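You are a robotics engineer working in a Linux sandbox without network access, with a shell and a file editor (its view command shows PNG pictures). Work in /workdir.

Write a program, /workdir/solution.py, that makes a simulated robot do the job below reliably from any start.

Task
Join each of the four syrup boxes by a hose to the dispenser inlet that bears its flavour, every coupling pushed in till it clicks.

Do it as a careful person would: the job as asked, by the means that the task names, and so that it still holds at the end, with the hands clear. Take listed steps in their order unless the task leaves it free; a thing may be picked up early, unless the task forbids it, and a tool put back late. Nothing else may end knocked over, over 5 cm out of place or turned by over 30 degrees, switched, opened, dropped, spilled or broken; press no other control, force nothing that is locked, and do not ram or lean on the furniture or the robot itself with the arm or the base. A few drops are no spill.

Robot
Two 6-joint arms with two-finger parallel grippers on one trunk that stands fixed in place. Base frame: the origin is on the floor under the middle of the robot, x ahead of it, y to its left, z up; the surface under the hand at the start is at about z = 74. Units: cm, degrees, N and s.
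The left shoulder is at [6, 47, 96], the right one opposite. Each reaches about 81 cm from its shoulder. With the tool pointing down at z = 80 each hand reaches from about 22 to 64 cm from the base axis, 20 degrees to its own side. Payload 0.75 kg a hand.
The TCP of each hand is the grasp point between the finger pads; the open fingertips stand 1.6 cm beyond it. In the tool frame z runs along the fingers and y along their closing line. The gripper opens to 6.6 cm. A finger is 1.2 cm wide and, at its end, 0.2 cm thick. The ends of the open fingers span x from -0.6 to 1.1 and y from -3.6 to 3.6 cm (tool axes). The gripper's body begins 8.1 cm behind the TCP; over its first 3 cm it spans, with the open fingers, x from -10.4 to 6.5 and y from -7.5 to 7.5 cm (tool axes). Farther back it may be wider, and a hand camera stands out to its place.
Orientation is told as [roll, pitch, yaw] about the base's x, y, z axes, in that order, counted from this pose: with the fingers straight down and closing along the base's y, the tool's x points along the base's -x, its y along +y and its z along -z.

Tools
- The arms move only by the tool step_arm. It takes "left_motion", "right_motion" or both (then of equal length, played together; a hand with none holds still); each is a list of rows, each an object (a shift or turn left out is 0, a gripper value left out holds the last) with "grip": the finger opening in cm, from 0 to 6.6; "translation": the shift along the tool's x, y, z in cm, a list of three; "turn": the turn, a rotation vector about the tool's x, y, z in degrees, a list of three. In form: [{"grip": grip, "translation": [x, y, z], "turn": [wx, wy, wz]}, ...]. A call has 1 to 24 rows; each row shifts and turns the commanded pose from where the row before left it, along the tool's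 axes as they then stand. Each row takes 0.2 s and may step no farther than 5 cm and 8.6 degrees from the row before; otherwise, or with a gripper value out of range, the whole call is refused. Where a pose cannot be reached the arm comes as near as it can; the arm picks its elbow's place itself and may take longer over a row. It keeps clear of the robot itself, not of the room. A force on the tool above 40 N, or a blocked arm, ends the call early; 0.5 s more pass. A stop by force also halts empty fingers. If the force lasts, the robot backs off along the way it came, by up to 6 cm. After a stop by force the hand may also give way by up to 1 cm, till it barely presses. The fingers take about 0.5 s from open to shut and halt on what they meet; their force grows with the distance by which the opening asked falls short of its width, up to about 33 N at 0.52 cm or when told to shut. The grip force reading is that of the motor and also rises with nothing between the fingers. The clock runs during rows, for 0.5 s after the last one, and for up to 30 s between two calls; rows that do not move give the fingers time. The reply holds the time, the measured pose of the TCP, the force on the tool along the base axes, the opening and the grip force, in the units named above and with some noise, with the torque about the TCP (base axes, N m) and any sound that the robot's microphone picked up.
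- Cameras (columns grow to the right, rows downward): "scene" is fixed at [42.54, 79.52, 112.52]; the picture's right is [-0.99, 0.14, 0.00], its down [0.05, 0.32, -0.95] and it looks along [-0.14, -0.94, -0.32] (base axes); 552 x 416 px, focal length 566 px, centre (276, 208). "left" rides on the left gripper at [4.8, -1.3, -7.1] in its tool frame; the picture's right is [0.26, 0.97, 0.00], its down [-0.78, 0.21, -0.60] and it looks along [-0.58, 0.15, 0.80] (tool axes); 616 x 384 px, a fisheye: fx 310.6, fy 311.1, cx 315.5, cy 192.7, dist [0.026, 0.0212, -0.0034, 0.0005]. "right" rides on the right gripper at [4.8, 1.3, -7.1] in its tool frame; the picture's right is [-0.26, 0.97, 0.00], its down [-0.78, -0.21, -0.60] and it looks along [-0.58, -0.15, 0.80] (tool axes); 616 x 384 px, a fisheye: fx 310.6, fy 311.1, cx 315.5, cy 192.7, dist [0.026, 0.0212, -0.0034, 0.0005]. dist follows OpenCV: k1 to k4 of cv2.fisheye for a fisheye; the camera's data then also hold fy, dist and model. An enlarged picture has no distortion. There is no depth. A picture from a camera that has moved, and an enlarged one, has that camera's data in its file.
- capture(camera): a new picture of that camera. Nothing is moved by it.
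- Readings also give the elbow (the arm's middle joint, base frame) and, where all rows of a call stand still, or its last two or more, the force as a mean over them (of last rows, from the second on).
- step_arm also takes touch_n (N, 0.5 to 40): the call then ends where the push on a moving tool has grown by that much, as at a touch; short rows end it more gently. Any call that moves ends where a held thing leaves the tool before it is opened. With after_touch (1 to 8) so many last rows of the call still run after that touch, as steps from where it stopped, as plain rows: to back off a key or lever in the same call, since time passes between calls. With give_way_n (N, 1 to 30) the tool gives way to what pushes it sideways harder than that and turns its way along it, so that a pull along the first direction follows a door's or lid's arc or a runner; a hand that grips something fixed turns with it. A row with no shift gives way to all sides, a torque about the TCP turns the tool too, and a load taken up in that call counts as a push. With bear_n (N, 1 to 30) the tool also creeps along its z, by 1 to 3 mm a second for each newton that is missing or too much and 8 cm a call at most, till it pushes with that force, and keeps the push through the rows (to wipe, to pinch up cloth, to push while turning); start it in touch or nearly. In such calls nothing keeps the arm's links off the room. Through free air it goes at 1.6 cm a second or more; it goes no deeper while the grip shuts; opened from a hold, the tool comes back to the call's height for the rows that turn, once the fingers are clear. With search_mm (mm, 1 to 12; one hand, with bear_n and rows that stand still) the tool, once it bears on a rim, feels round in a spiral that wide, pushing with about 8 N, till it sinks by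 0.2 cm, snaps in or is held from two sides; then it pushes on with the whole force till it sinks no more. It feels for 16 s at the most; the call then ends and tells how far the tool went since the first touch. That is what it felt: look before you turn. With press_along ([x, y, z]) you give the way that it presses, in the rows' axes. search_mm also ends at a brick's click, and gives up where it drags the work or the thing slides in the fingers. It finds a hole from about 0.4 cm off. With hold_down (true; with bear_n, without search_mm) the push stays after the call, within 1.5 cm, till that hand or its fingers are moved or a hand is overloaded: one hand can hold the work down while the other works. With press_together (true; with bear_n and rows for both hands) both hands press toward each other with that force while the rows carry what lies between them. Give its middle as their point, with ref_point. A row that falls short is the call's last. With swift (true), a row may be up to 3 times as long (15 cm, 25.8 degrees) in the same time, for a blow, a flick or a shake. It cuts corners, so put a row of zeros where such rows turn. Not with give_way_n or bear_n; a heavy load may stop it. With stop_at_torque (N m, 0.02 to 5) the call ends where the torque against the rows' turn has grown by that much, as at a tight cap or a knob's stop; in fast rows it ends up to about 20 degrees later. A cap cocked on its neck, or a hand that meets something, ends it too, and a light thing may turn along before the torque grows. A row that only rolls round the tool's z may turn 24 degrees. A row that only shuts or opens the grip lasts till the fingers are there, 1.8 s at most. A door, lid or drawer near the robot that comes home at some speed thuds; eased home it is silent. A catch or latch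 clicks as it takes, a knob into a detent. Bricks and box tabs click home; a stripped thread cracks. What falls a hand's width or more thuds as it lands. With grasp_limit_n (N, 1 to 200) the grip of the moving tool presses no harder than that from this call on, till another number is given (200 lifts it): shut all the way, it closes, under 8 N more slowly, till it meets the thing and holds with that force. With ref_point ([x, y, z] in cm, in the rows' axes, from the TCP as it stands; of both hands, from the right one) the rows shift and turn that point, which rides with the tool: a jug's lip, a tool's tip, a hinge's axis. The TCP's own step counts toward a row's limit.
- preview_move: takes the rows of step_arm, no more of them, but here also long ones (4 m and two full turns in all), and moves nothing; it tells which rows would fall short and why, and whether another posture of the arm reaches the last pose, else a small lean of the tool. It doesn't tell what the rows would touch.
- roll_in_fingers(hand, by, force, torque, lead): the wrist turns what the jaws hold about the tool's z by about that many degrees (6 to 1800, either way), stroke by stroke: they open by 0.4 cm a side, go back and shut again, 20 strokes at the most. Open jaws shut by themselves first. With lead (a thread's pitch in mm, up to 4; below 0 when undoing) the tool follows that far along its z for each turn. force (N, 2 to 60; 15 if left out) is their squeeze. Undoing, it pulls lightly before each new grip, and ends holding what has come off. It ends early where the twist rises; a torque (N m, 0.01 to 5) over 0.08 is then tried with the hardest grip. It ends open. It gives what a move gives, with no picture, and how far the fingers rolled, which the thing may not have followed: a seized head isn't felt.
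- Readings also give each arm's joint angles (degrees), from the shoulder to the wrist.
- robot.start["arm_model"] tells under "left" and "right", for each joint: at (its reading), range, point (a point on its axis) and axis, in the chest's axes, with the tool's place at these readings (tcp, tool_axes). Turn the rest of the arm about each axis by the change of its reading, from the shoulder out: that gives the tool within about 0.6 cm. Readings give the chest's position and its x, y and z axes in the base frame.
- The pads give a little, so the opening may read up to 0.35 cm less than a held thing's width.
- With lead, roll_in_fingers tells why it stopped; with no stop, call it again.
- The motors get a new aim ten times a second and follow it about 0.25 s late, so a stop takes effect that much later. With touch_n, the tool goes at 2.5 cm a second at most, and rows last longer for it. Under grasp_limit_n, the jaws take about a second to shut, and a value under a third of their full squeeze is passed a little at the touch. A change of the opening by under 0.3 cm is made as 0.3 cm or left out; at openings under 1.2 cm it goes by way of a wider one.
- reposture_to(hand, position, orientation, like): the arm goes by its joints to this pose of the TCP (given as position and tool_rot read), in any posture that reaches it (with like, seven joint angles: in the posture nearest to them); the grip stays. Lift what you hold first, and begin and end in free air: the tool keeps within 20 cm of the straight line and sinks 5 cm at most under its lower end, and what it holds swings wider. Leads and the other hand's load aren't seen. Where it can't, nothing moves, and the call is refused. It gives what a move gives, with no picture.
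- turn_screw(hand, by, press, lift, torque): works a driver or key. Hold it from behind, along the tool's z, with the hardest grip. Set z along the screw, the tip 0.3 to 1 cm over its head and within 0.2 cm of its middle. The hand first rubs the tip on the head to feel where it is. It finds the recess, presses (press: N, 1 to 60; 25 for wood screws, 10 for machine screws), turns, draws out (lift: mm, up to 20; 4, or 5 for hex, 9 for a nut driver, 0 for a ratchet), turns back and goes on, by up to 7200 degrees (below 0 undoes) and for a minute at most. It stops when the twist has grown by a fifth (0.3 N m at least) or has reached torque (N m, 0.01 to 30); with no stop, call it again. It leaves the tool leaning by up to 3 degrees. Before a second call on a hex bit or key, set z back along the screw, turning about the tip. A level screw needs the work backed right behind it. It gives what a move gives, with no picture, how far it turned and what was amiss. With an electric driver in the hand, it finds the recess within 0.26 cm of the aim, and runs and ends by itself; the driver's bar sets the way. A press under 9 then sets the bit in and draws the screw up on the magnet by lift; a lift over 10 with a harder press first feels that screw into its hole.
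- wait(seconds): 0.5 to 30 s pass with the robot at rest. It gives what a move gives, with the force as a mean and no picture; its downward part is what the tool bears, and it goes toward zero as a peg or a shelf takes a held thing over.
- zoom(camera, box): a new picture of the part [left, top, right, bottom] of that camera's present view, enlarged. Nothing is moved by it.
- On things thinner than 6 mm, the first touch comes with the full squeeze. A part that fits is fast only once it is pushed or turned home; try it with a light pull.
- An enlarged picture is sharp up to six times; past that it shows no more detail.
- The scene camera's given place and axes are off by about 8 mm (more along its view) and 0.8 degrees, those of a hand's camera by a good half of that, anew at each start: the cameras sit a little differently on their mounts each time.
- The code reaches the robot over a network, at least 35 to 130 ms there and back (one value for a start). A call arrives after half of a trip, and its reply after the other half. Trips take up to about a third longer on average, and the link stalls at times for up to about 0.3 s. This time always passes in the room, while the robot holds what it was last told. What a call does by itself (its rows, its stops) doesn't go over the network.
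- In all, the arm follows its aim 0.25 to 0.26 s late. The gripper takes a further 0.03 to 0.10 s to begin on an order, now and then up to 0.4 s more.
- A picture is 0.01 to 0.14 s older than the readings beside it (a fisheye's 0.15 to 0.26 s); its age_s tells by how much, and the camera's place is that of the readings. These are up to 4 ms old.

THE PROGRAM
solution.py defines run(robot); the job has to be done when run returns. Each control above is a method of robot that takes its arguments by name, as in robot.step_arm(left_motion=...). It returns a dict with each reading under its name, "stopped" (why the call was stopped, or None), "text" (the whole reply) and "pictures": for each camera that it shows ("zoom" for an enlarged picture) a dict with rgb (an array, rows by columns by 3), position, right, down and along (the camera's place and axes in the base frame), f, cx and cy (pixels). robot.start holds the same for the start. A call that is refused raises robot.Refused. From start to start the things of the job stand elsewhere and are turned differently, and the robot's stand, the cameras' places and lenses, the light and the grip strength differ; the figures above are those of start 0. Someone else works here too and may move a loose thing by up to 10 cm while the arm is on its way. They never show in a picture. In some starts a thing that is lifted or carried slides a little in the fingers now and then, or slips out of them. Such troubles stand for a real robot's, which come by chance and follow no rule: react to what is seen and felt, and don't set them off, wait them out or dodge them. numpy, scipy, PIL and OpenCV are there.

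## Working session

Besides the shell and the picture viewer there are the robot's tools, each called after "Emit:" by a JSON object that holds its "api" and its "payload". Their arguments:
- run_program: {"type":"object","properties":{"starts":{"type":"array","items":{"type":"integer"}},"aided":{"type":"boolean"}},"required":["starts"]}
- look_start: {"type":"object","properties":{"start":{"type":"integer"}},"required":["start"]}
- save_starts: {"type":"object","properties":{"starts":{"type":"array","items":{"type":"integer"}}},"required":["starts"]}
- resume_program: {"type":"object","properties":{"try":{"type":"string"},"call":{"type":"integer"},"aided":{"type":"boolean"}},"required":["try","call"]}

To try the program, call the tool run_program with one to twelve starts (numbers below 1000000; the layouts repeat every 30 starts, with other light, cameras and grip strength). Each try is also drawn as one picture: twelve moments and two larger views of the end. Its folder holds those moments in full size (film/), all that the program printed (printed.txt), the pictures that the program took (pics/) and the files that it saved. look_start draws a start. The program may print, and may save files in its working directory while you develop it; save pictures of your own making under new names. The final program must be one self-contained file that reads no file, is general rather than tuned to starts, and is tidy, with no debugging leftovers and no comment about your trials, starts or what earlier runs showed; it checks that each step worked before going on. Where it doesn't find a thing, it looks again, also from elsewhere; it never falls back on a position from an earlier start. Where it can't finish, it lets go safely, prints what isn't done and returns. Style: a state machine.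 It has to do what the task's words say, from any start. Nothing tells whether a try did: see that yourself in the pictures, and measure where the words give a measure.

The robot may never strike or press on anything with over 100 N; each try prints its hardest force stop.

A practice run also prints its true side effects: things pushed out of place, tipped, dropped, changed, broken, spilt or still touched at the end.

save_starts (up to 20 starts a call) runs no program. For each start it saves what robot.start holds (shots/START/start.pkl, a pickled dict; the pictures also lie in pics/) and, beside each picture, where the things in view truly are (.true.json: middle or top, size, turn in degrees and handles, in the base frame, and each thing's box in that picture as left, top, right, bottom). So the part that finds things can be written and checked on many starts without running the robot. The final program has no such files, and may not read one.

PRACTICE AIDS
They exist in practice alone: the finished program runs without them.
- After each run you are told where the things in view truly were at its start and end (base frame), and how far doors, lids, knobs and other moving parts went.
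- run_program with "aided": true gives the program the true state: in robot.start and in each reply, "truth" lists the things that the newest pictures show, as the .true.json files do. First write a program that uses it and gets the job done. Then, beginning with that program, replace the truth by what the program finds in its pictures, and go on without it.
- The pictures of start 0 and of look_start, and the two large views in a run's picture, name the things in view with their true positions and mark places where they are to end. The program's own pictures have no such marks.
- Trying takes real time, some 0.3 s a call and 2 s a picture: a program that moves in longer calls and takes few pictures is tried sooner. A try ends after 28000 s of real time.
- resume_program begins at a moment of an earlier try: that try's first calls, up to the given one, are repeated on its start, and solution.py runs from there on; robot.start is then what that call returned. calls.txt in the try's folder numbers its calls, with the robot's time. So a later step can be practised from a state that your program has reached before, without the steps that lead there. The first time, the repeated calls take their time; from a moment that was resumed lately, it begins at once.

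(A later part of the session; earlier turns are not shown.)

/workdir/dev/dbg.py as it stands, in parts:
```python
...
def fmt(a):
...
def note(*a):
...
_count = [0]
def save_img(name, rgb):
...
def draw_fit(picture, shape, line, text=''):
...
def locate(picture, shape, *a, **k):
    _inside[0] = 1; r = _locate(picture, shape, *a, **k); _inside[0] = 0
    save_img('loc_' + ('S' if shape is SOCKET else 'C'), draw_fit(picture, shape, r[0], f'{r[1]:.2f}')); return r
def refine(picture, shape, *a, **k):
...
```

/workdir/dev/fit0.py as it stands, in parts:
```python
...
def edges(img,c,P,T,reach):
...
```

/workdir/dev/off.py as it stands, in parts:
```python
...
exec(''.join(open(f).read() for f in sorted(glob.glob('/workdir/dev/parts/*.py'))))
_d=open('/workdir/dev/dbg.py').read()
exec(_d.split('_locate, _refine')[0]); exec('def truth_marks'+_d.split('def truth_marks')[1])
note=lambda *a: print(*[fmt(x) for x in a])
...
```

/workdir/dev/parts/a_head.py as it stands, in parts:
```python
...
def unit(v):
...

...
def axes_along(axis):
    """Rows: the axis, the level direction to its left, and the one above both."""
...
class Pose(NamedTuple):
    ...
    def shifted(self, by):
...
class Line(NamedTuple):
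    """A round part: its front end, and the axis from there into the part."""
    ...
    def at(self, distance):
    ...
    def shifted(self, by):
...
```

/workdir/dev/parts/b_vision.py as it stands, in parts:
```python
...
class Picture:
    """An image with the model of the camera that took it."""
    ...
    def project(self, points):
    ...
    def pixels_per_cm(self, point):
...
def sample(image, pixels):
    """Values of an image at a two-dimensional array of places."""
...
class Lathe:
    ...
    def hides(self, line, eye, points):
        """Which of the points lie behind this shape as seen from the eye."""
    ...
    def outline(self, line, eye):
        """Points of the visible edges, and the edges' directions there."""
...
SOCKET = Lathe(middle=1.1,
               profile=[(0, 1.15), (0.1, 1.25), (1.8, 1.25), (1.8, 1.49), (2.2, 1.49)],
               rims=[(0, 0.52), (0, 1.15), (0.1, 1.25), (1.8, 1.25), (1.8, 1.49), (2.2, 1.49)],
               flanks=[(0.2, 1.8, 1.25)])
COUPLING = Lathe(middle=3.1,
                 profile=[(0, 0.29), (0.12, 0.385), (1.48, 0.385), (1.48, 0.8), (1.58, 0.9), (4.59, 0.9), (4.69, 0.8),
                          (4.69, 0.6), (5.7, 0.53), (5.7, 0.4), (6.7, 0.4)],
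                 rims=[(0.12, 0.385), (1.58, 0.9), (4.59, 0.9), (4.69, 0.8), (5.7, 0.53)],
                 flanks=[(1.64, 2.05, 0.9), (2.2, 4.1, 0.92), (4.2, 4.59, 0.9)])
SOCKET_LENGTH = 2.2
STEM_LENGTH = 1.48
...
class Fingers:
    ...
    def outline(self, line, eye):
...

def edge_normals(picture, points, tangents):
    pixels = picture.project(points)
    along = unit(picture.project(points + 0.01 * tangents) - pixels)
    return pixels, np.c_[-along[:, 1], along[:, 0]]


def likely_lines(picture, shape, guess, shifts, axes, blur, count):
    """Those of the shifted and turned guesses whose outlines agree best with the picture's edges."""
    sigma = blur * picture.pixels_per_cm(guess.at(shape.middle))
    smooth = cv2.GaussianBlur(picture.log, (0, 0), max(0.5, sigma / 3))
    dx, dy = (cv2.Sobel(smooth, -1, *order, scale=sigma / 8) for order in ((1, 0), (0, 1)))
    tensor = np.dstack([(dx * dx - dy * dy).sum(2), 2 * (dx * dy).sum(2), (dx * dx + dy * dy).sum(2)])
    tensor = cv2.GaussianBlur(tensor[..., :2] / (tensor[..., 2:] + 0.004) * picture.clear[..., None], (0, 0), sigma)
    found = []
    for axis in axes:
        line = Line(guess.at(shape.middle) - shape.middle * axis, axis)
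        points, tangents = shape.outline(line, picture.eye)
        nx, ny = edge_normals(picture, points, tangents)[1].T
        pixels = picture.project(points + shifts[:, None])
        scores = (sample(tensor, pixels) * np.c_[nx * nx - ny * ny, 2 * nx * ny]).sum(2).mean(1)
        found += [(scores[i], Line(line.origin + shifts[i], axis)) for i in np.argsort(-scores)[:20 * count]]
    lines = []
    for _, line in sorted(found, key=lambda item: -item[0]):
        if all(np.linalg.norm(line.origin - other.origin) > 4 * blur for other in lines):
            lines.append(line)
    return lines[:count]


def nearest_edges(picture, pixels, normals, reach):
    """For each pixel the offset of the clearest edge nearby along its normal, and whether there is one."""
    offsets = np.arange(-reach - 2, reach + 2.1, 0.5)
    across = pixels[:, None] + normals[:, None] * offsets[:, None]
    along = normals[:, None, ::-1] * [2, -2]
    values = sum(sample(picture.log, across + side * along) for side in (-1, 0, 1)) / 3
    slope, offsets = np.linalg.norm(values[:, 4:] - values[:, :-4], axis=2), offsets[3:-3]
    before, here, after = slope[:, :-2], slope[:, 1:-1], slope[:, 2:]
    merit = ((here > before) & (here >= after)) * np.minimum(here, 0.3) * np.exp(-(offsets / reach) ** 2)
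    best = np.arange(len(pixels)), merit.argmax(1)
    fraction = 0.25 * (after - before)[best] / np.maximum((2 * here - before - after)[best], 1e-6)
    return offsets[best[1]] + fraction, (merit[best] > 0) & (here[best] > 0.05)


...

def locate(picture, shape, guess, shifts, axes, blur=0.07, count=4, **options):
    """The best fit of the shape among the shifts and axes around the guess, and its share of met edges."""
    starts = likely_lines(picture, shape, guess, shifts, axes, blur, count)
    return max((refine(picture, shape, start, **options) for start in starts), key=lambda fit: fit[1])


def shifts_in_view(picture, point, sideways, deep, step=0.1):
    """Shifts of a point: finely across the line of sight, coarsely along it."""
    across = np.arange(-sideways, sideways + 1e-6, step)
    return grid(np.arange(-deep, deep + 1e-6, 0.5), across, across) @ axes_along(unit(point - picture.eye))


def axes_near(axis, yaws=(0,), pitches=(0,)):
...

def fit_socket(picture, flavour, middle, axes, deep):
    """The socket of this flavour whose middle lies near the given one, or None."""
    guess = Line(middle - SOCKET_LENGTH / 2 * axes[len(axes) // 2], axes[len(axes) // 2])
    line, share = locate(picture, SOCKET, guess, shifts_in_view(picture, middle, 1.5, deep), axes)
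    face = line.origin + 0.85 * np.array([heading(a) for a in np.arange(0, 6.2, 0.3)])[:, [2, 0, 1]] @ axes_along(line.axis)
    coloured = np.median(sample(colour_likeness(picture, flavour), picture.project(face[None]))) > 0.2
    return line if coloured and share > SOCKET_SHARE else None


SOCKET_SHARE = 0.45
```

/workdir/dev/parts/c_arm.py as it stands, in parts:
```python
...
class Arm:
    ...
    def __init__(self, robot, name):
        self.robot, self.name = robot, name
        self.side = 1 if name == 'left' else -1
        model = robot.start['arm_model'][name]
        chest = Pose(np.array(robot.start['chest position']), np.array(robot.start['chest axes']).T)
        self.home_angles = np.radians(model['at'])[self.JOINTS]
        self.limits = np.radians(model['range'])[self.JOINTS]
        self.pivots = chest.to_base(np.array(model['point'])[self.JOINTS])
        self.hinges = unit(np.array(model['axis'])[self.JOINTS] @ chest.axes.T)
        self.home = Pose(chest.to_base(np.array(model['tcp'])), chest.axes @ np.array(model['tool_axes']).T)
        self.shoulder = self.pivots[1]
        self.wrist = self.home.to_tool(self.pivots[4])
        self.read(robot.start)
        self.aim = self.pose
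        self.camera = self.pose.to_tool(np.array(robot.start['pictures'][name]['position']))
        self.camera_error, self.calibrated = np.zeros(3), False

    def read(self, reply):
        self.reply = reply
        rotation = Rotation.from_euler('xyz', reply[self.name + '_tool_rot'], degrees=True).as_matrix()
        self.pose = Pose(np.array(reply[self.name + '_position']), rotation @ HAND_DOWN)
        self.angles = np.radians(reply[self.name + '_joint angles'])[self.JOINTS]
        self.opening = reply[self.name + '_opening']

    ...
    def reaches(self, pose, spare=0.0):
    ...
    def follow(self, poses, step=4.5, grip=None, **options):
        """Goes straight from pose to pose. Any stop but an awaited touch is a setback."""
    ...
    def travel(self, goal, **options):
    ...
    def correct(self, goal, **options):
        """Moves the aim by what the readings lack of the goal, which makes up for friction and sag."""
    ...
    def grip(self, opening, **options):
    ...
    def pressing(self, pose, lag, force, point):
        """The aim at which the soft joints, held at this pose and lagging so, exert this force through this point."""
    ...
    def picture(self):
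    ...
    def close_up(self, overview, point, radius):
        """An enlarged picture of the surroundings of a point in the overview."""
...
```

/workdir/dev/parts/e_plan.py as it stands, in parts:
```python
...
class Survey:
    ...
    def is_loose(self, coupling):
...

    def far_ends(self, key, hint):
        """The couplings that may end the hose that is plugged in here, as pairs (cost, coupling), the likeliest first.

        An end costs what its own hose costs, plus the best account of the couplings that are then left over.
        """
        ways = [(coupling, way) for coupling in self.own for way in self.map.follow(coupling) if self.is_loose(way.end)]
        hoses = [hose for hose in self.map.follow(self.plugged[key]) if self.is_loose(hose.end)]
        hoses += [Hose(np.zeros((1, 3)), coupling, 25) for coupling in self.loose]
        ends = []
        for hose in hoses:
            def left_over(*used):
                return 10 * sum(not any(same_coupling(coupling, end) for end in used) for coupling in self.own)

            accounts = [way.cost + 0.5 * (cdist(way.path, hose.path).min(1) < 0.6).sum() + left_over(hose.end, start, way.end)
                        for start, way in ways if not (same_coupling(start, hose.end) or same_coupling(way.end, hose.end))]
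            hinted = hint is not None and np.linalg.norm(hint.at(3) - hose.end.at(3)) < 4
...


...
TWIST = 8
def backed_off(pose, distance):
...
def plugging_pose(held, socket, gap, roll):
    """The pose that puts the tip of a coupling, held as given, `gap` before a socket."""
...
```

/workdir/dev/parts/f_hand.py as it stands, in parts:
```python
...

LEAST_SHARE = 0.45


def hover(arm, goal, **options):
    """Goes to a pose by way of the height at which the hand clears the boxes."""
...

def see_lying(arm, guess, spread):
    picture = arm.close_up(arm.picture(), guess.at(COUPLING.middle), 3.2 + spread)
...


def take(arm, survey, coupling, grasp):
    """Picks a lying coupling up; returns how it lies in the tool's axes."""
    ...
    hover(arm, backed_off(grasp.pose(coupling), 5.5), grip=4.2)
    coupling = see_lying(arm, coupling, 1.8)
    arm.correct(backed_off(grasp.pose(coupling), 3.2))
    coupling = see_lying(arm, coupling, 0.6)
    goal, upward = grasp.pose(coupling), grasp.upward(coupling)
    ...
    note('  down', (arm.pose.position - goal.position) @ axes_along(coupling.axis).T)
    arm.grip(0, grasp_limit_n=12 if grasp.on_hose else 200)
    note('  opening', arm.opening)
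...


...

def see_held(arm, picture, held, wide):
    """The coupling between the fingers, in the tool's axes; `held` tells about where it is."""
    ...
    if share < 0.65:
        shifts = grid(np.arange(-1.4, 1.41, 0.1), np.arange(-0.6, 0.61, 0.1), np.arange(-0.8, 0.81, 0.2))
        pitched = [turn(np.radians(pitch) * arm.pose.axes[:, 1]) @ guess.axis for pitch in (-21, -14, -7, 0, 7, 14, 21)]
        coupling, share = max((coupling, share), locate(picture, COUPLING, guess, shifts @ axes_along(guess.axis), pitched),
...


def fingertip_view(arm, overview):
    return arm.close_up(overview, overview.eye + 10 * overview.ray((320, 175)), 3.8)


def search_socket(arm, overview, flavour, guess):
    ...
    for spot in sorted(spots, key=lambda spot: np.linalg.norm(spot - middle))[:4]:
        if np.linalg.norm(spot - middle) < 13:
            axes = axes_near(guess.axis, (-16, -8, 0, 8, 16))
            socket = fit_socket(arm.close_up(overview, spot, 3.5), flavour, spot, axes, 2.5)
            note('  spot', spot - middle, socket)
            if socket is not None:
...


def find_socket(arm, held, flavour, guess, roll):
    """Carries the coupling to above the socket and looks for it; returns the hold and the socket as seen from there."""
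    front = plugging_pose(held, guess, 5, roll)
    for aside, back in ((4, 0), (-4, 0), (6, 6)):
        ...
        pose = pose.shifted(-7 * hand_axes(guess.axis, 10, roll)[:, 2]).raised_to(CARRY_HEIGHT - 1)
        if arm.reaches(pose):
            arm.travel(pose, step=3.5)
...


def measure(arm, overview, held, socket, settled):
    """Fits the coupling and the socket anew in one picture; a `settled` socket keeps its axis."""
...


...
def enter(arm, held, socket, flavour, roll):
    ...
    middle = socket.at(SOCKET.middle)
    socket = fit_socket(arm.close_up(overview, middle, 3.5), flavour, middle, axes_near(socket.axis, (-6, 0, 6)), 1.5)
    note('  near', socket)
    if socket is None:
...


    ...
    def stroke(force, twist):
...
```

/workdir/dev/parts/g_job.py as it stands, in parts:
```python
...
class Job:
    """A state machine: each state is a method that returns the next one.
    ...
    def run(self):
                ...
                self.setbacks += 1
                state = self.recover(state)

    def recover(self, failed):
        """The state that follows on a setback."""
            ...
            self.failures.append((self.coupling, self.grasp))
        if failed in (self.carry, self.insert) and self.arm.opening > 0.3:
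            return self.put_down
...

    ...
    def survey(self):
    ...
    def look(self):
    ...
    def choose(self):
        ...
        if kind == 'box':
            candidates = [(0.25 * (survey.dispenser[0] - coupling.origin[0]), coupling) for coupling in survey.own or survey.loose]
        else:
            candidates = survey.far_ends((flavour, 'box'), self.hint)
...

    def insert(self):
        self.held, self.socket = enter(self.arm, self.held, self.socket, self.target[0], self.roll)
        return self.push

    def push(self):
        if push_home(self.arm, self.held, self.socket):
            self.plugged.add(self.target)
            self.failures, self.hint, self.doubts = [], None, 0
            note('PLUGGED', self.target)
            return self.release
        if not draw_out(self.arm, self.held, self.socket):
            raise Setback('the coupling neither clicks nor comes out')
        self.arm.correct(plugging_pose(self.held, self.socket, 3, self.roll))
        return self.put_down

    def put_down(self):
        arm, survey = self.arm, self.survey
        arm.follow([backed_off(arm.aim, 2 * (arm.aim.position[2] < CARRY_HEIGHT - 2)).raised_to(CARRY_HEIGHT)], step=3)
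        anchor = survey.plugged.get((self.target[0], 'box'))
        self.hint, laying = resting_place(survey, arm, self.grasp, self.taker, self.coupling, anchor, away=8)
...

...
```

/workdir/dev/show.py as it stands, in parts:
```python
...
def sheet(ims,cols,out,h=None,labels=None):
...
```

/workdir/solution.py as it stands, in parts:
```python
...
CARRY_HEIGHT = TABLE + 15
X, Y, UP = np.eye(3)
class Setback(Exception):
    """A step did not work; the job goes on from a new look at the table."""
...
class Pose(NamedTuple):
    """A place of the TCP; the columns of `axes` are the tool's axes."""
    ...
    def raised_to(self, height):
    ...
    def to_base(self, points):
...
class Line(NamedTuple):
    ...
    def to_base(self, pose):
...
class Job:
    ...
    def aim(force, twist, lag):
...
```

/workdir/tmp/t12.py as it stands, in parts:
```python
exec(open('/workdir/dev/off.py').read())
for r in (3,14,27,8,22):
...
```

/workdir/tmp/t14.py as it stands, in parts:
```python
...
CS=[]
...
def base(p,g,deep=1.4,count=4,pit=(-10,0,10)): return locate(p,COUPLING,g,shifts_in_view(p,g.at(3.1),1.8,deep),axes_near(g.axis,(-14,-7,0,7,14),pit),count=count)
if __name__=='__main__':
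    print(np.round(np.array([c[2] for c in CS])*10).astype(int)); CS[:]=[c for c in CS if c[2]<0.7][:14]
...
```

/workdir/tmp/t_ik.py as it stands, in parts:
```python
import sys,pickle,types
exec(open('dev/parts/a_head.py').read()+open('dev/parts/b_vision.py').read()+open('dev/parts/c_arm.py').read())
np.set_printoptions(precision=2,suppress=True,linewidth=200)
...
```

```bash
cd /workdir; cat > tmp/t15.py <<'EOF'
exec(open('tmp/t14.py').read().split("if __name__")[0])
CS[:]=[c for c in CS if c[2]<0.7][::2]
def likely(picture, shape, guess, shifts, axes, blur=0.07, count=8, floor=0.004, pre=1/3, sep=4, mode=0):
    sigma = blur * picture.pixels_per_cm(guess.at(shape.middle))
    smooth = cv2.GaussianBlur(picture.log, (0, 0), max(0.5, sigma *pre))
    dx, dy = (cv2.Sobel(smooth, -1, *order, scale=sigma / 8) for order in ((1, 0), (0, 1)))
    tensor = np.dstack([(dx * dx - dy * dy).sum(2), 2 * (dx * dy).sum(2), (dx * dx + dy * dy).sum(2)])
    tensor = cv2.GaussianBlur(tensor[..., :2] / (tensor[..., 2:] + floor) * picture.clear[..., None], (0, 0), sigma)
    if mode==1: tensor=tensor-cv2.GaussianBlur(tensor,(0,0),3*sigma)
    found = []
    for axis in axes:
        line = Line(guess.at(shape.middle) - shape.middle * axis, axis)
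        points, tangents = shape.outline(line, picture.eye)
        nx, ny = edge_normals(picture, points, tangents)[1].T
        pixels = picture.project(points + shifts[:, None])
        scores = (sample(tensor, pixels) * np.c_[nx * nx - ny * ny, 2 * nx * ny]).sum(2).mean(1)
        found += [(scores[i], Line(line.origin + shifts[i], axis)) for i in np.argsort(-scores)[:20 * count]]
    lines = []
    for _, line in sorted(found, key=lambda item: -item[0]):
        if len(lines)<count and all(np.linalg.norm(line.origin - other.origin) > sep * blur for other in lines): lines.append(line)
    return lines
def rank(name,pit=(0,),**k):
    R=[];t=time.time()
    for p,g,_ in CS:
        L=likely(p,COUPLING,g,shifts_in_view(p,g.at(3.1),1.8,1.5),axes_near(g.axis,(-14,-7,0,7,14),pit),**k)
        R.append(next((i for i,l in enumerate(L) if refine(p,COUPLING,l)[1]>0.68),9))
    print(name,k,R,'%.1f'%((time.time()-t)/len(CS)),flush=True)
rank('base'); rank('floor',floor=0.03); rank('floor',floor=0.15); rank('dog',mode=1); rank('dog',mode=1,floor=0.03); rank('blur',blur=0.05,mode=1,floor=0.01); rank('blur',blur=0.1,floor=0.1)
EOF
python3 tmp/t15.py
```

```text
base {} [2, 9, 9, 9, 9, 9, 9, 9, 9, 9, 9, 9, 9, 9, 9] 0.8
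floor {'floor': 0.03} [2, 9, 9, 1, 9, 9, 9, 9, 9, 9, 9, 9, 9, 9, 9] 0.9
floor {'floor': 0.15} [2, 3, 9, 0, 9, 9, 9, 9, 9, 9, 9, 9, 9, 9, 9] 0.9
dog {'mode': 1} [0, 6, 9, 4, 9, 9, 9, 9, 9, 9, 9, 9, 9, 9, 9] 0.8
dog {'mode': 1, 'floor': 0.03} [1, 5, 9, 1, 9, 9, 9, 9, 9, 9, 9, 9, 9, 9, 9] 0.8
blur {'blur': 0.05, 'mode': 1, 'floor': 0.01} [0, 5, 9, 1, 9, 9, 9, 9, 9, 9, 9, 9, 9, 9, 9] 0.8
blur {'blur': 0.1, 'floor': 0.1} [1, 9, 9, 0, 9, 9, 9, 9, 9, 9, 9, 9, 9, 9, 9] 0.8
```

```bash
cd /workdir; cat > tmp/t16.py <<'EOF'
exec(open('tmp/t14.py').read().split("if __name__")[0])
CS[:]=[c for c in CS if c[2]<0.7][::2][2:10]; ims=[]
for p,g,_ in CS:
    l,s=locate(p,COUPLING,g,shifts_in_view(p,g.at(3.1),1.8,3),axes_near(g.axis,(-14,-7,0,7,14),(-8,0,8)),count=40)
    print(fmt(s),axes_along(unit(g.at(3.1)-p.eye))@(l.at(3.1)-g.at(3.1)),np.degrees(axes_along(g.axis)@l.axis)[1:]); ims.append(draw_fit(p,COUPLING,l,fmt(s)))
sheet(ims,4,'tmp/v.png',400)
EOF
python3 tmp/t16.py
```

```text
0.79 [ 0.58 -0.63  0.23] [ -5.82 -14.95]
0.88 [ 0.93 -0.55  0.05] [ 0.62 -4.96]
0.84 [ 0.63 -0.78  0.06] [ -5.29 -10.38]
0.86 [ 0.82 -0.49  0.01] [ 0.14 -7.9 ]
0.53 [ 0.26 -0.66  0.06] [ 1.88 -6.2 ]
0.51 [ 0.75 -0.22  0.75] [ 2.47 -1.4 ]
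0.61 [ 0.43 -0.37  0.08] [  2.87 -11.7 ]
0.83 [ 0.34 -0.73 -0.41] [ -3.06 -11.06]
```

View /workdir/tmp/v.png

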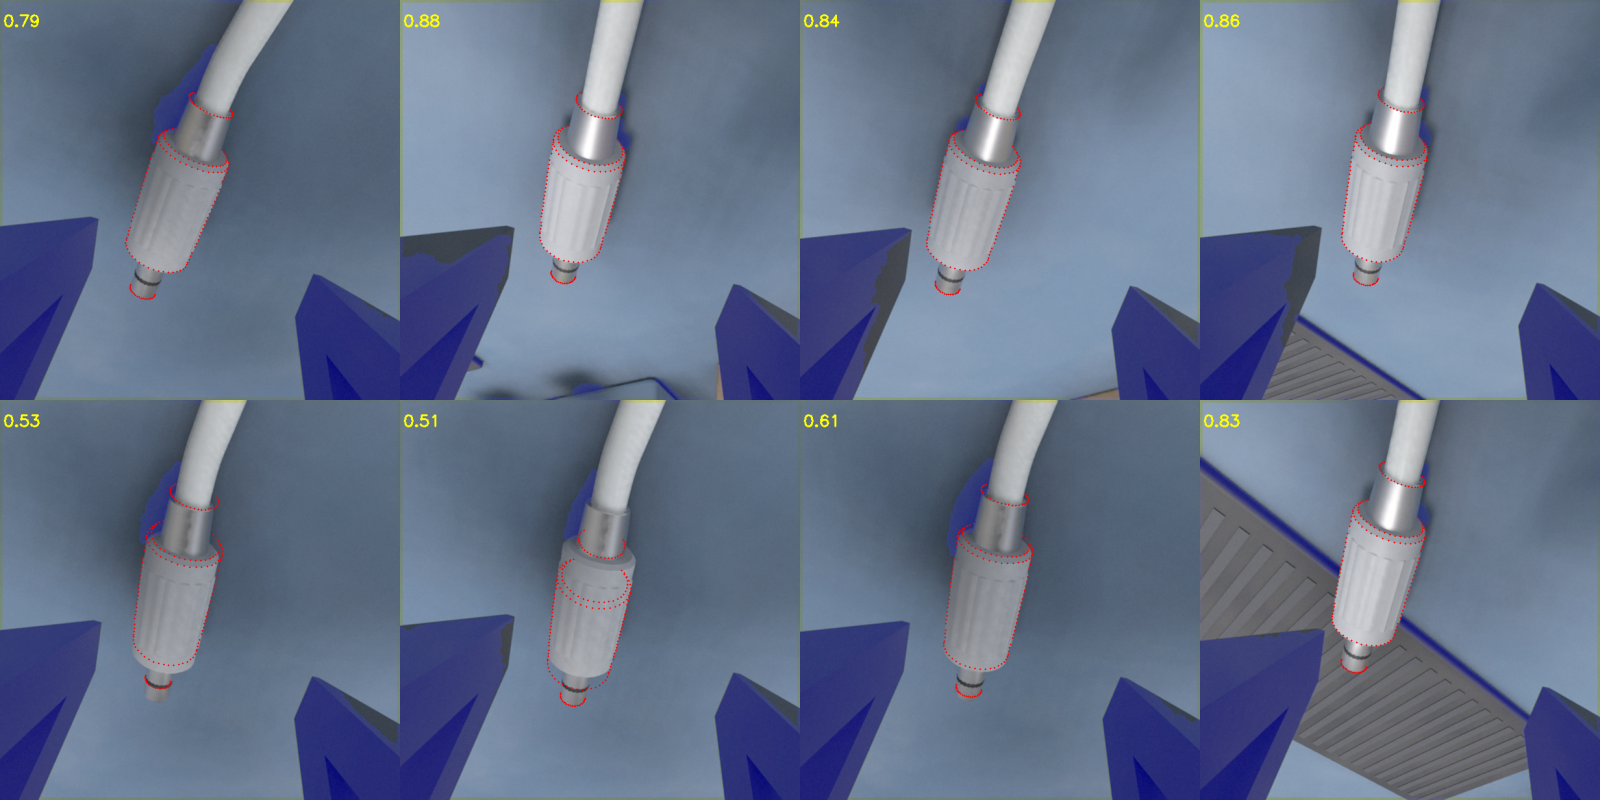

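```bash
cd /workdir; python3 - <<'EOF'
p='dev/parts/b_vision.py'; s=open(p).read()
a=s.index("def likely_lines("); b=s.index("def nearest_edges(")
s=s[:a]+'''def likely_lines(picture, shape, guess, shifts, axes, blur):
    """The shifted and turned guesses whose outlines agree best with the picture's edges, the best first."""
    middle = guess.at(shape.middle)
    sigma = blur * picture.pixels_per_cm(middle)
    smooth = cv2.GaussianBlur(picture.log, (0, 0), max(0.5, sigma / 3))
    dx, dy = (cv2.Sobel(smooth, -1, *order, scale=sigma / 8) for order in ((1, 0), (0, 1)))
    tensor = np.dstack([(dx * dx - dy * dy).sum(2), 2 * (dx * dy).sum(2), (dx * dx + dy * dy).sum(2)])
    tensor = cv2.GaussianBlur(tensor[..., :2] / (tensor[..., 2:] + FLOOR) * picture.clear[..., None], (0, 0), sigma)
    tensor -= cv2.GaussianBlur(tensor, (0, 0), 3 * sigma)
    found = []
    for axis in axes:
        line = Line(middle - shape.middle * axis, axis)
        points, tangents = (part[::2] for part in shape.outline(line, picture.eye))
        nx, ny = edge_normals(picture, points, tangents)[1].T
        pixels = picture.project(points + shifts[:, None])
        scores = sample(tensor, pixels).reshape(len(shifts), -1) @ np.c_[nx * nx - ny * ny, 2 * nx * ny].ravel() / len(points)
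        best = []
        for i in np.argsort(-scores)[:100]:
            if len(best) < 3 and all(np.linalg.norm(shifts[i] - shifts[j]) > 8 * blur for j in best):
                best.append(i)
        found += [(scores[i], line.shifted(shifts[i])) for i in best]
    return [line for _, line in sorted(found, key=lambda item: -item[0])]


'''+s[b:]
a=s.index("def locate("); b=s.index("def shifts_in_view(")
s=s[:a]+'''def locate(picture, shape, guess, shifts, axes, blur=0.07, **options):
    """The best fit of the shape among the shifts and axes around the guess, and its share of met edges."""
    best = guess, 0.0
    for count, start in enumerate(likely_lines(picture, shape, guess, shifts, axes, blur)[:12]):
        best = max(best, refine(picture, shape, start, **options), key=lambda fit: fit[1])
        if count >= 2 and best[1] > 0.75:
            break
    return best


'''+s[b:]
s+="FLOOR = 0.01\n"
open(p,'w').write(s)
EOF
cat > tmp/t15.py <<'EOF'
exec(open('tmp/t14.py').read().split("if __name__")[0])
CS[:]=CS[:5]+[c for c in CS[5:] if c[2]<0.7][::2]
def rank(name,yaw=(-10,0,10),pit=(-6,0,5,10,15),blur=0.07,step=0.1):
    R=[];t=0
    for p,g,_ in CS:
        t-=time.time(); L=likely_lines(p,COUPLING,g,shifts_in_view(p,g.at(3.1),1.8,1.5,step),axes_near(g.axis,yaw,pit),blur); t+=time.time()
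        R.append(next((i for i,l in enumerate(L[:12]) if refine(p,COUPLING,l)[1]>0.68),99))
    print(name,R,'%.1f'%(t/len(CS)),flush=True)
print(axes_near(X,(0,),(10,)))
rank('base'); rank('yaw5',yaw=(-12,-6,0,6,12)); rank('blur.1',blur=0.1,step=0.15); FLOOR=0.003; rank('floor.003'); FLOOR=0.04; rank('floor.04')
EOF
python3 tmp/t15.py
```

```text
[array([ 0.98,  0.  , -0.17])]
base [1, 99, 10, 0, 99, 0, 0, 0, 4, 0, 1, 1, 1, 0, 1, 1, 1, 2, 0] 0.8
yaw5 [8, 99, 1, 0, 7, 0, 0, 0, 0, 0, 1, 1, 1, 0, 1, 1, 1, 0, 0] 1.3
blur.1 [0, 99, 1, 1, 0, 0, 6, 7, 9, 0, 3, 4, 1, 0, 6, 0, 1, 1, 1] 0.4
floor.003 [1, 99, 8, 0, 99, 0, 0, 0, 4, 0, 1, 1, 1, 0, 1, 1, 1, 2, 0] 0.7
floor.04 [1, 99, 0, 0, 99, 0, 0, 0, 1, 0, 2, 3, 1, 0, 2, 2, 1, 2, 1] 0.8
```

```bash
cd /workdir; python3 - <<'EOF'
p='dev/parts/b_vision.py'; s=open(p).read()
s=s.replace("FLOOR = 0.01\n","").replace("+ FLOOR)","+ 0.015)").replace("\n\nSOCKET_SHARE = 0.45\n","").replace("share > SOCKET_SHARE","share > LEAST_SHARE")
s=s.replace("def edge_normals(","# The share of an outline that has to meet edges for a fit to count.\nLEAST_SHARE = 0.5\n\n\ndef edge_normals(")
s=s.replace("def fit_socket(picture, flavour, middle, axes, deep):","def fit_socket(picture, flavour, middle, axis, yaws, deep):")
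s=s.replace("""    guess = Line(middle - SOCKET_LENGTH / 2 * axes[len(axes) // 2], axes[len(axes) // 2])
    line, share = locate(picture, SOCKET, guess, shifts_in_view(picture, middle, 1.5, deep), axes)
""","""    level = unit(axis * [1, 1, 0])
    line, share = locate(picture, SOCKET, Line(middle - SOCKET.middle * level, level),
                         shifts_in_view(picture, middle, 1.5, deep), axes_near(level, yaws, (-4, 4)))
    note('  fit', line, share)
""")
open(p,'w').write(s.rstrip('\n')+'\n\n')

p='dev/parts/f_hand.py'; s=open(p).read()
s=s.replace("LEAST_SHARE = 0.45\n\n\n","")
a=s.index("def see_lying("); b=s.index("def take(")
s=s[:a]+'''def see_lying(arm, guess, roughly):
    """A lying coupling, from a close look at where it is guessed to be, `roughly` or by an earlier look."""
    middle = guess.at(COUPLING.middle)
    picture = arm.close_up(arm.picture(), middle, 5 if roughly else 4)
    coupling, share = guess, 0
    if not roughly:
        coupling, share = locate(picture, COUPLING, guess, shifts_in_view(picture, middle, 0.6, 0.5), [guess.axis])
    if share < 0.7:
        axes = axes_near(unit(guess.axis * [1, 1, 0]), (-12, -6, 0, 6, 12), (-12, -6, 0, 5, 10, 15))
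        shifts = shifts_in_view(picture, middle, 1.8 if roughly else 0.8, 1.5)
        coupling, share = max((coupling, share), locate(picture, COUPLING, guess, shifts, axes), key=lambda fit: fit[1])
    note('  lying', coupling.origin - guess.origin, coupling.axis, share)
    if share < LEAST_SHARE:
        raise Setback('the coupling is not where it was')
    return coupling


'''+s[b:]
s=s.replace("see_lying(arm, coupling, 1.8)","see_lying(arm, coupling, roughly=True)").replace("see_lying(arm, coupling, 0.6)","see_lying(arm, coupling, roughly=False)")
s=s.replace("""    arm.grip(0, grasp_limit_n""","""    if (arm.pose.position - goal.position) @ upward > 1:
        raise Setback('a finger has come down on something')
    arm.grip(0, grasp_limit_n""")
s=s.replace("""            axes = axes_near(guess.axis, (-16, -8, 0, 8, 16))
            socket = fit_socket(arm.close_up(overview, spot, 3.5), flavour, spot, axes, 2.5)
""","""            socket = fit_socket(arm.close_up(overview, spot, 3.5), flavour, spot, guess.axis, (-16, -8, 0, 8, 16), 2.5)
""").replace("[:4]:\n        if np.linalg.norm(spot","[:2]:\n        if np.linalg.norm(spot")
a=s.index("    front = plugging_pose(held, guess, 5, roll)"); b=s.index("        if arm.reaches(pose):")
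s=s[:a]+'''    axes = plugging_pose(held, guess, 0, roll).axes
    for sight in ((-4.5, -7, 20), (-4.5, 7, 20), (-10, -9, 24), (-2, 9, 24)):
        pose = Pose(guess.origin - axes @ (arm.camera + np.multiply(sight, [1, -arm.side, 1])), axes).raised_to(CARRY_HEIGHT)
'''+s[b:]
s=s.replace("fit_socket(arm.close_up(overview, middle, 3.5), flavour, middle, axes_near(socket.axis, (-6, 0, 6)), 1.5)\n    note('  near', socket)","fit_socket(arm.close_up(overview, middle, 3.5), flavour, middle, socket.axis, (-10, -5, 0, 5, 10), 1.5)")
a=s.index("def see_held("); b=s.index("def fingertip_view(")
s=s[:a]+s[a:b].replace("(-21, -14, -7, 0, 7, 14, 21)","range(-20, 21, 5)").replace("np.arange(-0.6, 0.61, 0.1)","np.arange(-0.4, 0.41, 0.1)").replace("np.arange(-0.8, 0.81, 0.2)","np.arange(-0.9, 0.91, 0.15)")+s[b:]
a=s.index("def measure(")
s=s[:a]+'''class Plugging:
    """Leads a held coupling into a socket by sight, and presses it home."""

    def __init__(self, arm, held, socket, flavour, roll):
        self.arm, self.held, self.socket, self.roll = arm, held, socket, roll
        front = self.pose(4.5)
        arm.travel(front.shifted(front.axes @ [0, -1.2 * arm.side, 0] + 0.7 * UP), step=3)
        self.overview, middle = arm.picture(), socket.at(SOCKET.middle)
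        self.socket = fit_socket(arm.close_up(self.overview, middle, 3.5), flavour, middle, socket.axis, range(-10, 11, 5), 1.5)
        if self.socket is None:
            raise Setback('the socket is lost from sight')
        self.lags, self.twist = {}, 0

    def pose(self, gap, twist=0):
        return plugging_pose(self.held, self.socket, gap, self.roll + twist)

    def tip(self):
        """How deep the tip is in the socket, and how far off its axis."""
        depth, *aside = axes_along(self.socket.axis) @ (self.arm.pose.to_base(self.held.origin) - self.socket.origin)
        return depth, np.linalg.norm(aside)

    def measure(self, settled):
        """Fits the coupling and the socket anew in one picture; a `settled` socket keeps its axis."""
        picture = fingertip_view(self.arm, self.overview)
        self.held = see_held(self.arm, picture, self.held, wide=False)
        coupling = self.held.to_base(self.arm.pose)
        options = dict(fixed_axis=settled, covered=lambda points: COUPLING.hides(coupling, picture.eye, points))
        fit = refine(picture, SOCKET, self.socket, **options)
        if fit[1] < 0.7:
            shifts = shifts_in_view(picture, self.socket.at(SOCKET.middle), 0.8, 0.5)
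            axes = axes_near(self.socket.axis, (0,) if settled else (-5, 0, 5))
            fit = max(fit, locate(picture, SOCKET, self.socket, shifts, axes, **options), key=lambda fit: fit[1])
        if fit[1] < LEAST_SHARE:
            raise Setback('the socket is lost from sight')
        self.socket = fit[0]
        note('  socket', *fit, 'tip', *self.tip(), np.degrees(axes_along(self.socket.axis) @ -coupling.axis)[1:])

    def rehearse(self):
        """Twists to and fro in free air, to learn how the joints lag either way."""
        for twist in (-TWIST, TWIST, -TWIST):
            self.arm.follow([self.pose(3, twist)], step=3)
            self.lags[twist] = self.arm.lag()
        self.arm.follow([self.pose(3)], step=3)

    def line_up(self):
        for gap in (2.4, 1.7, 1.1, 0.5, 0.35, 0.25):
            self.arm.correct(self.pose(gap))
            self.measure(settled=gap < 1.5)
            if gap < 1 and self.tip()[1] < 0.1:
                return

    def enter(self):
        """Pushes straight on from before the mouth; returns whether the tip has gone in."""
        arm = self.arm
        arm.correct(self.pose(0.05))
        lag, axis = arm.lag(), self.socket.axis
        for force in (3, 6, 9, 12, 15, 18):
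            pose = self.pose(-np.clip(self.tip()[0] + 0.15, 0, STEM_LENGTH))
            arm.follow([arm.pressing(pose, lag, force * axis, self.socket.origin)], step=3)
            note('   straight', force, *self.tip(), np.array(arm.reply[arm.name + '_force']))
            if self.tip()[0] > 0.7 or self.tip()[1] > 0.5:
                break
        self.measure(settled=True)
        return self.tip()[0] > 0.3 and self.tip()[1] < 0.25

    def strokes(self, forces):
        """Presses with these forces in turn while twisting to and fro, which eases the seal; yields after each stroke."""
        arm = self.arm
        for force, twist in itertools.product(forces, (TWIST, -TWIST, TWIST, -TWIST)):
            gap = -min(self.tip()[0], STEM_LENGTH + 0.3)
            arm.follow([arm.pressing(self.pose(gap, angle), self.lags[twist], force * self.socket.axis, self.socket.origin)
                        for angle in np.linspace(self.twist, twist, 5)], step=3)
            self.twist = twist
            note('   stroke', force, twist, *self.tip(), np.array(arm.reply[arm.name + '_force']), arm.clicks)
            yield

    def ease_off(self):
        arm = self.arm
        arm.follow([arm.pressing(arm.pose, np.mean(list(self.lags.values()), 0), np.zeros(3), self.socket.origin)], step=3)

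    def press_home(self):
        """Returns whether the coupling has clicked home; if not, it is out of the socket again."""
        clicks = self.arm.clicks
        if self.enter() and self.arm.clicks == clicks:
            for _ in self.strokes((12, 14, 16, 18, 20, 22, 24)):
                if self.arm.clicks > clicks or self.tip()[1] > 0.7:
                    break
        if self.arm.clicks > clicks:
            self.ease_off()
            return True
        self.draw_out()
        return False

    def draw_out(self):
        if self.tip()[0] > 0.3 and not any(self.tip()[0] < 0 for _ in self.strokes((-6, -10, -14, -17, -20))):
            self.ease_off()
            raise Stuck('the coupling neither clicks nor comes out')
        self.arm.follow([self.pose(1.5, self.twist), self.pose(3)], step=2)
        self.twist = 0


class Stuck(Setback):
    """The coupling sits in a socket, so the hand must not carry it off."""

'''
open(p,'w').write(s)

p='dev/parts/c_arm.py'; s=open(p).read()
s=s.replace("        self.read(robot.start)\n","        self.clicks = 0\n        self.read(robot.start)\n")
s=s.replace("        self.reply = reply\n","        self.reply = reply\n        self.clicks += 'snap' in reply['text']\n")
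open(p,'w').write(s)

p='dev/parts/g_job.py'; s=open(p).read()
a=s.index("    def insert("); b=s.index("    def put_down(")
s=s[:a]+'''    def insert(self):
        plugging = Plugging(self.arm, self.held, self.socket, self.target[0], self.roll)
        plugging.rehearse()
        for _ in range(3):
            plugging.line_up()
            if plugging.press_home():
                self.plugged.add(self.target)
                self.failures, self.hint, self.doubts = [], None, 0
                note('PLUGGED', self.target)
                return self.release
        raise Setback('the coupling does not click')

'''+s[b:]
s=s.replace("state = self.recover(state)","state = self.recover(state, trouble)").replace("def recover(self, failed):","def recover(self, failed, trouble):")
s=s.replace("and self.arm.opening > 0.3:","and self.arm.opening > 0.3 and not isinstance(trouble, Stuck):")
s=s.replace("""            candidates = [(0.25 * (survey.dispenser[0] - coupling.origin[0]), coupling) for coupling in survey.own or survey.loose]
""","""            candidates = survey.first_ends()
""")
s=s.replace("""        arm.follow([backed_off(arm.aim, 2 * (arm.aim.position[2] < CARRY_HEIGHT - 2)).raised_to(CARRY_HEIGHT)], step=3)
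""","""        if arm.pose.position[2] < CARRY_HEIGHT - 3:
            back = arm.aim.shifted(3 * self.held.to_base(arm.aim).axis)
            arm.follow([back, back.raised_to(CARRY_HEIGHT)], step=2)
""")
open(p,'w').write(s)

p='dev/parts/e_plan.py'; s=open(p).read()
s=s.replace('''    def far_ends(''','''    def first_ends(self):
        """Pairs (cost, coupling) for a box: best is the foremost one whose hose will curve from there toward the inlets."""
        ends = []
        for coupling in self.own or self.loose:
            hoses = [hose for hose in self.map.follow(coupling) if self.is_loose(hose.end)]
            steps = np.diff(hoses[0].path, axis=0) if hoses else np.zeros((2, 3))
            curve = self.side * np.cross(steps[:-1], steps[1:])[:, 2].sum()
            ends.append((0.25 * (self.dispenser[0] - coupling.origin[0]) + 3 * np.clip(1 - curve, 0, 2), coupling))
        return ends

    def far_ends(''')
open(p,'w').write(s)

p='dev/dbg.py'; s=open(p).read()
s=s.replace("""    save_img('loc_'""","""    if r[1] < 0.65 and shape in (SOCKET, COUPLING):
        st = {**{k: v for k, v in picture.__dict__.items() if k not in ('log', 'rgb', 'clear')}, 'rgb': cv2.imencode('.png', picture.rgb)[1], 'clear': np.packbits(picture.clear)}
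        pickle.dump((st, shape is SOCKET, tuple(a[0])), open(f'l{_count[0] + 1:03d}.pkl', 'wb'))
    save_img('loc_'""")
s+='''
Job.MOST_ROUNDS = 20
_recover = Job.recover
def _rec(self, *a):
    if self.setbacks >= 6: self.rounds = 99
    return _recover(self, *a)
Job.recover = _rec
'''
open(p,'w').write(s)
p='dev/off.py'; s=open(p).read()
s=s.replace("_d.split('def truth_marks')[1])","_d.split('def truth_marks')[1].split('Job.MOST_ROUNDS')[0])")
s+='''def picture_of(st):
    p=Picture.__new__(Picture); p.__dict__.update(st); p.rgb=cv2.imdecode(st['rgb'],1); p.clear=np.unpackbits(st['clear'])[:p.rgb[...,0].size].reshape(p.rgb.shape[:2]).astype(bool)
    p.log=np.log(cv2.GaussianBlur(p.rgb.astype('f4'), (0, 0), 0.8) + 15); return p
'''
open(p,'w').write(s)
EOF
dev/build.sh dev/dbg.py; python3 tmp/t12.py 2>&1 | grep -E "plan|Err|line" | cut -c1-170; python3 -m pyflakes solution.py 2>/dev/null
```

```text
  plan 1.28 left L([52.15 13.16 74.9 ] [-0.71  0.71  0.  ]) Grasp(place=3.3, tilt=25, roll=0, opening=3.4, backward=False) carry 
  plan 3.78 right L([ 46.3  -13.14  74.9 ] [ 0.26 -0.97  0.  ]) Grasp(place=3.3, tilt=25, roll=-10, opening=3.4, backward=False) carry 
  plan 4.66 left L([33.85  9.5  74.9 ] [0. 1. 0.]) Grasp(place=3.3, tilt=25, roll=0, opening=3.4, backward=False) carry 
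  plan 4.55 right L([47.3 -9.9 74.9] [-0.13 -0.99  0.  ]) Grasp(place=3.3, tilt=25, roll=-10, opening=3.4, backward=False) carry 
  plan 5.78 left L([32.05 20.34 74.9 ] [0.5  0.87 0.  ]) Grasp(place=3.3, tilt=25, roll=0, opening=3.4, backward=False) carry 
  plan 4.28 right L([35.1  -0.01 74.9 ] [ 0.13 -0.99  0.  ]) Grasp(place=3.3, tilt=25, roll=0, opening=3.4, backward=False) carry 
  plan 4.62 left L([34.81 -0.3  74.9 ] [-0.26  0.97  0.  ]) Grasp(place=3.3, tilt=25, roll=0, opening=3.4, backward=False) carry 
  plan 4.76 right L([ 35.55 -17.78  74.9 ] [-0.13 -0.99  0.  ]) Grasp(place=3.3, tilt=25, roll=0, opening=3.4, backward=False) carry 
  plan 4.88 left L([38.3 11.5 74.9] [0.26 0.97 0.  ]) Grasp(place=3.3, tilt=25, roll=0, opening=3.4, backward=False) carry 
  plan 3.27 right L([ 46.15 -15.92  74.9 ] [-0. -1.  0.]) Grasp(place=3.3, tilt=25, roll=0, opening=3.4, backward=False) carry 
```

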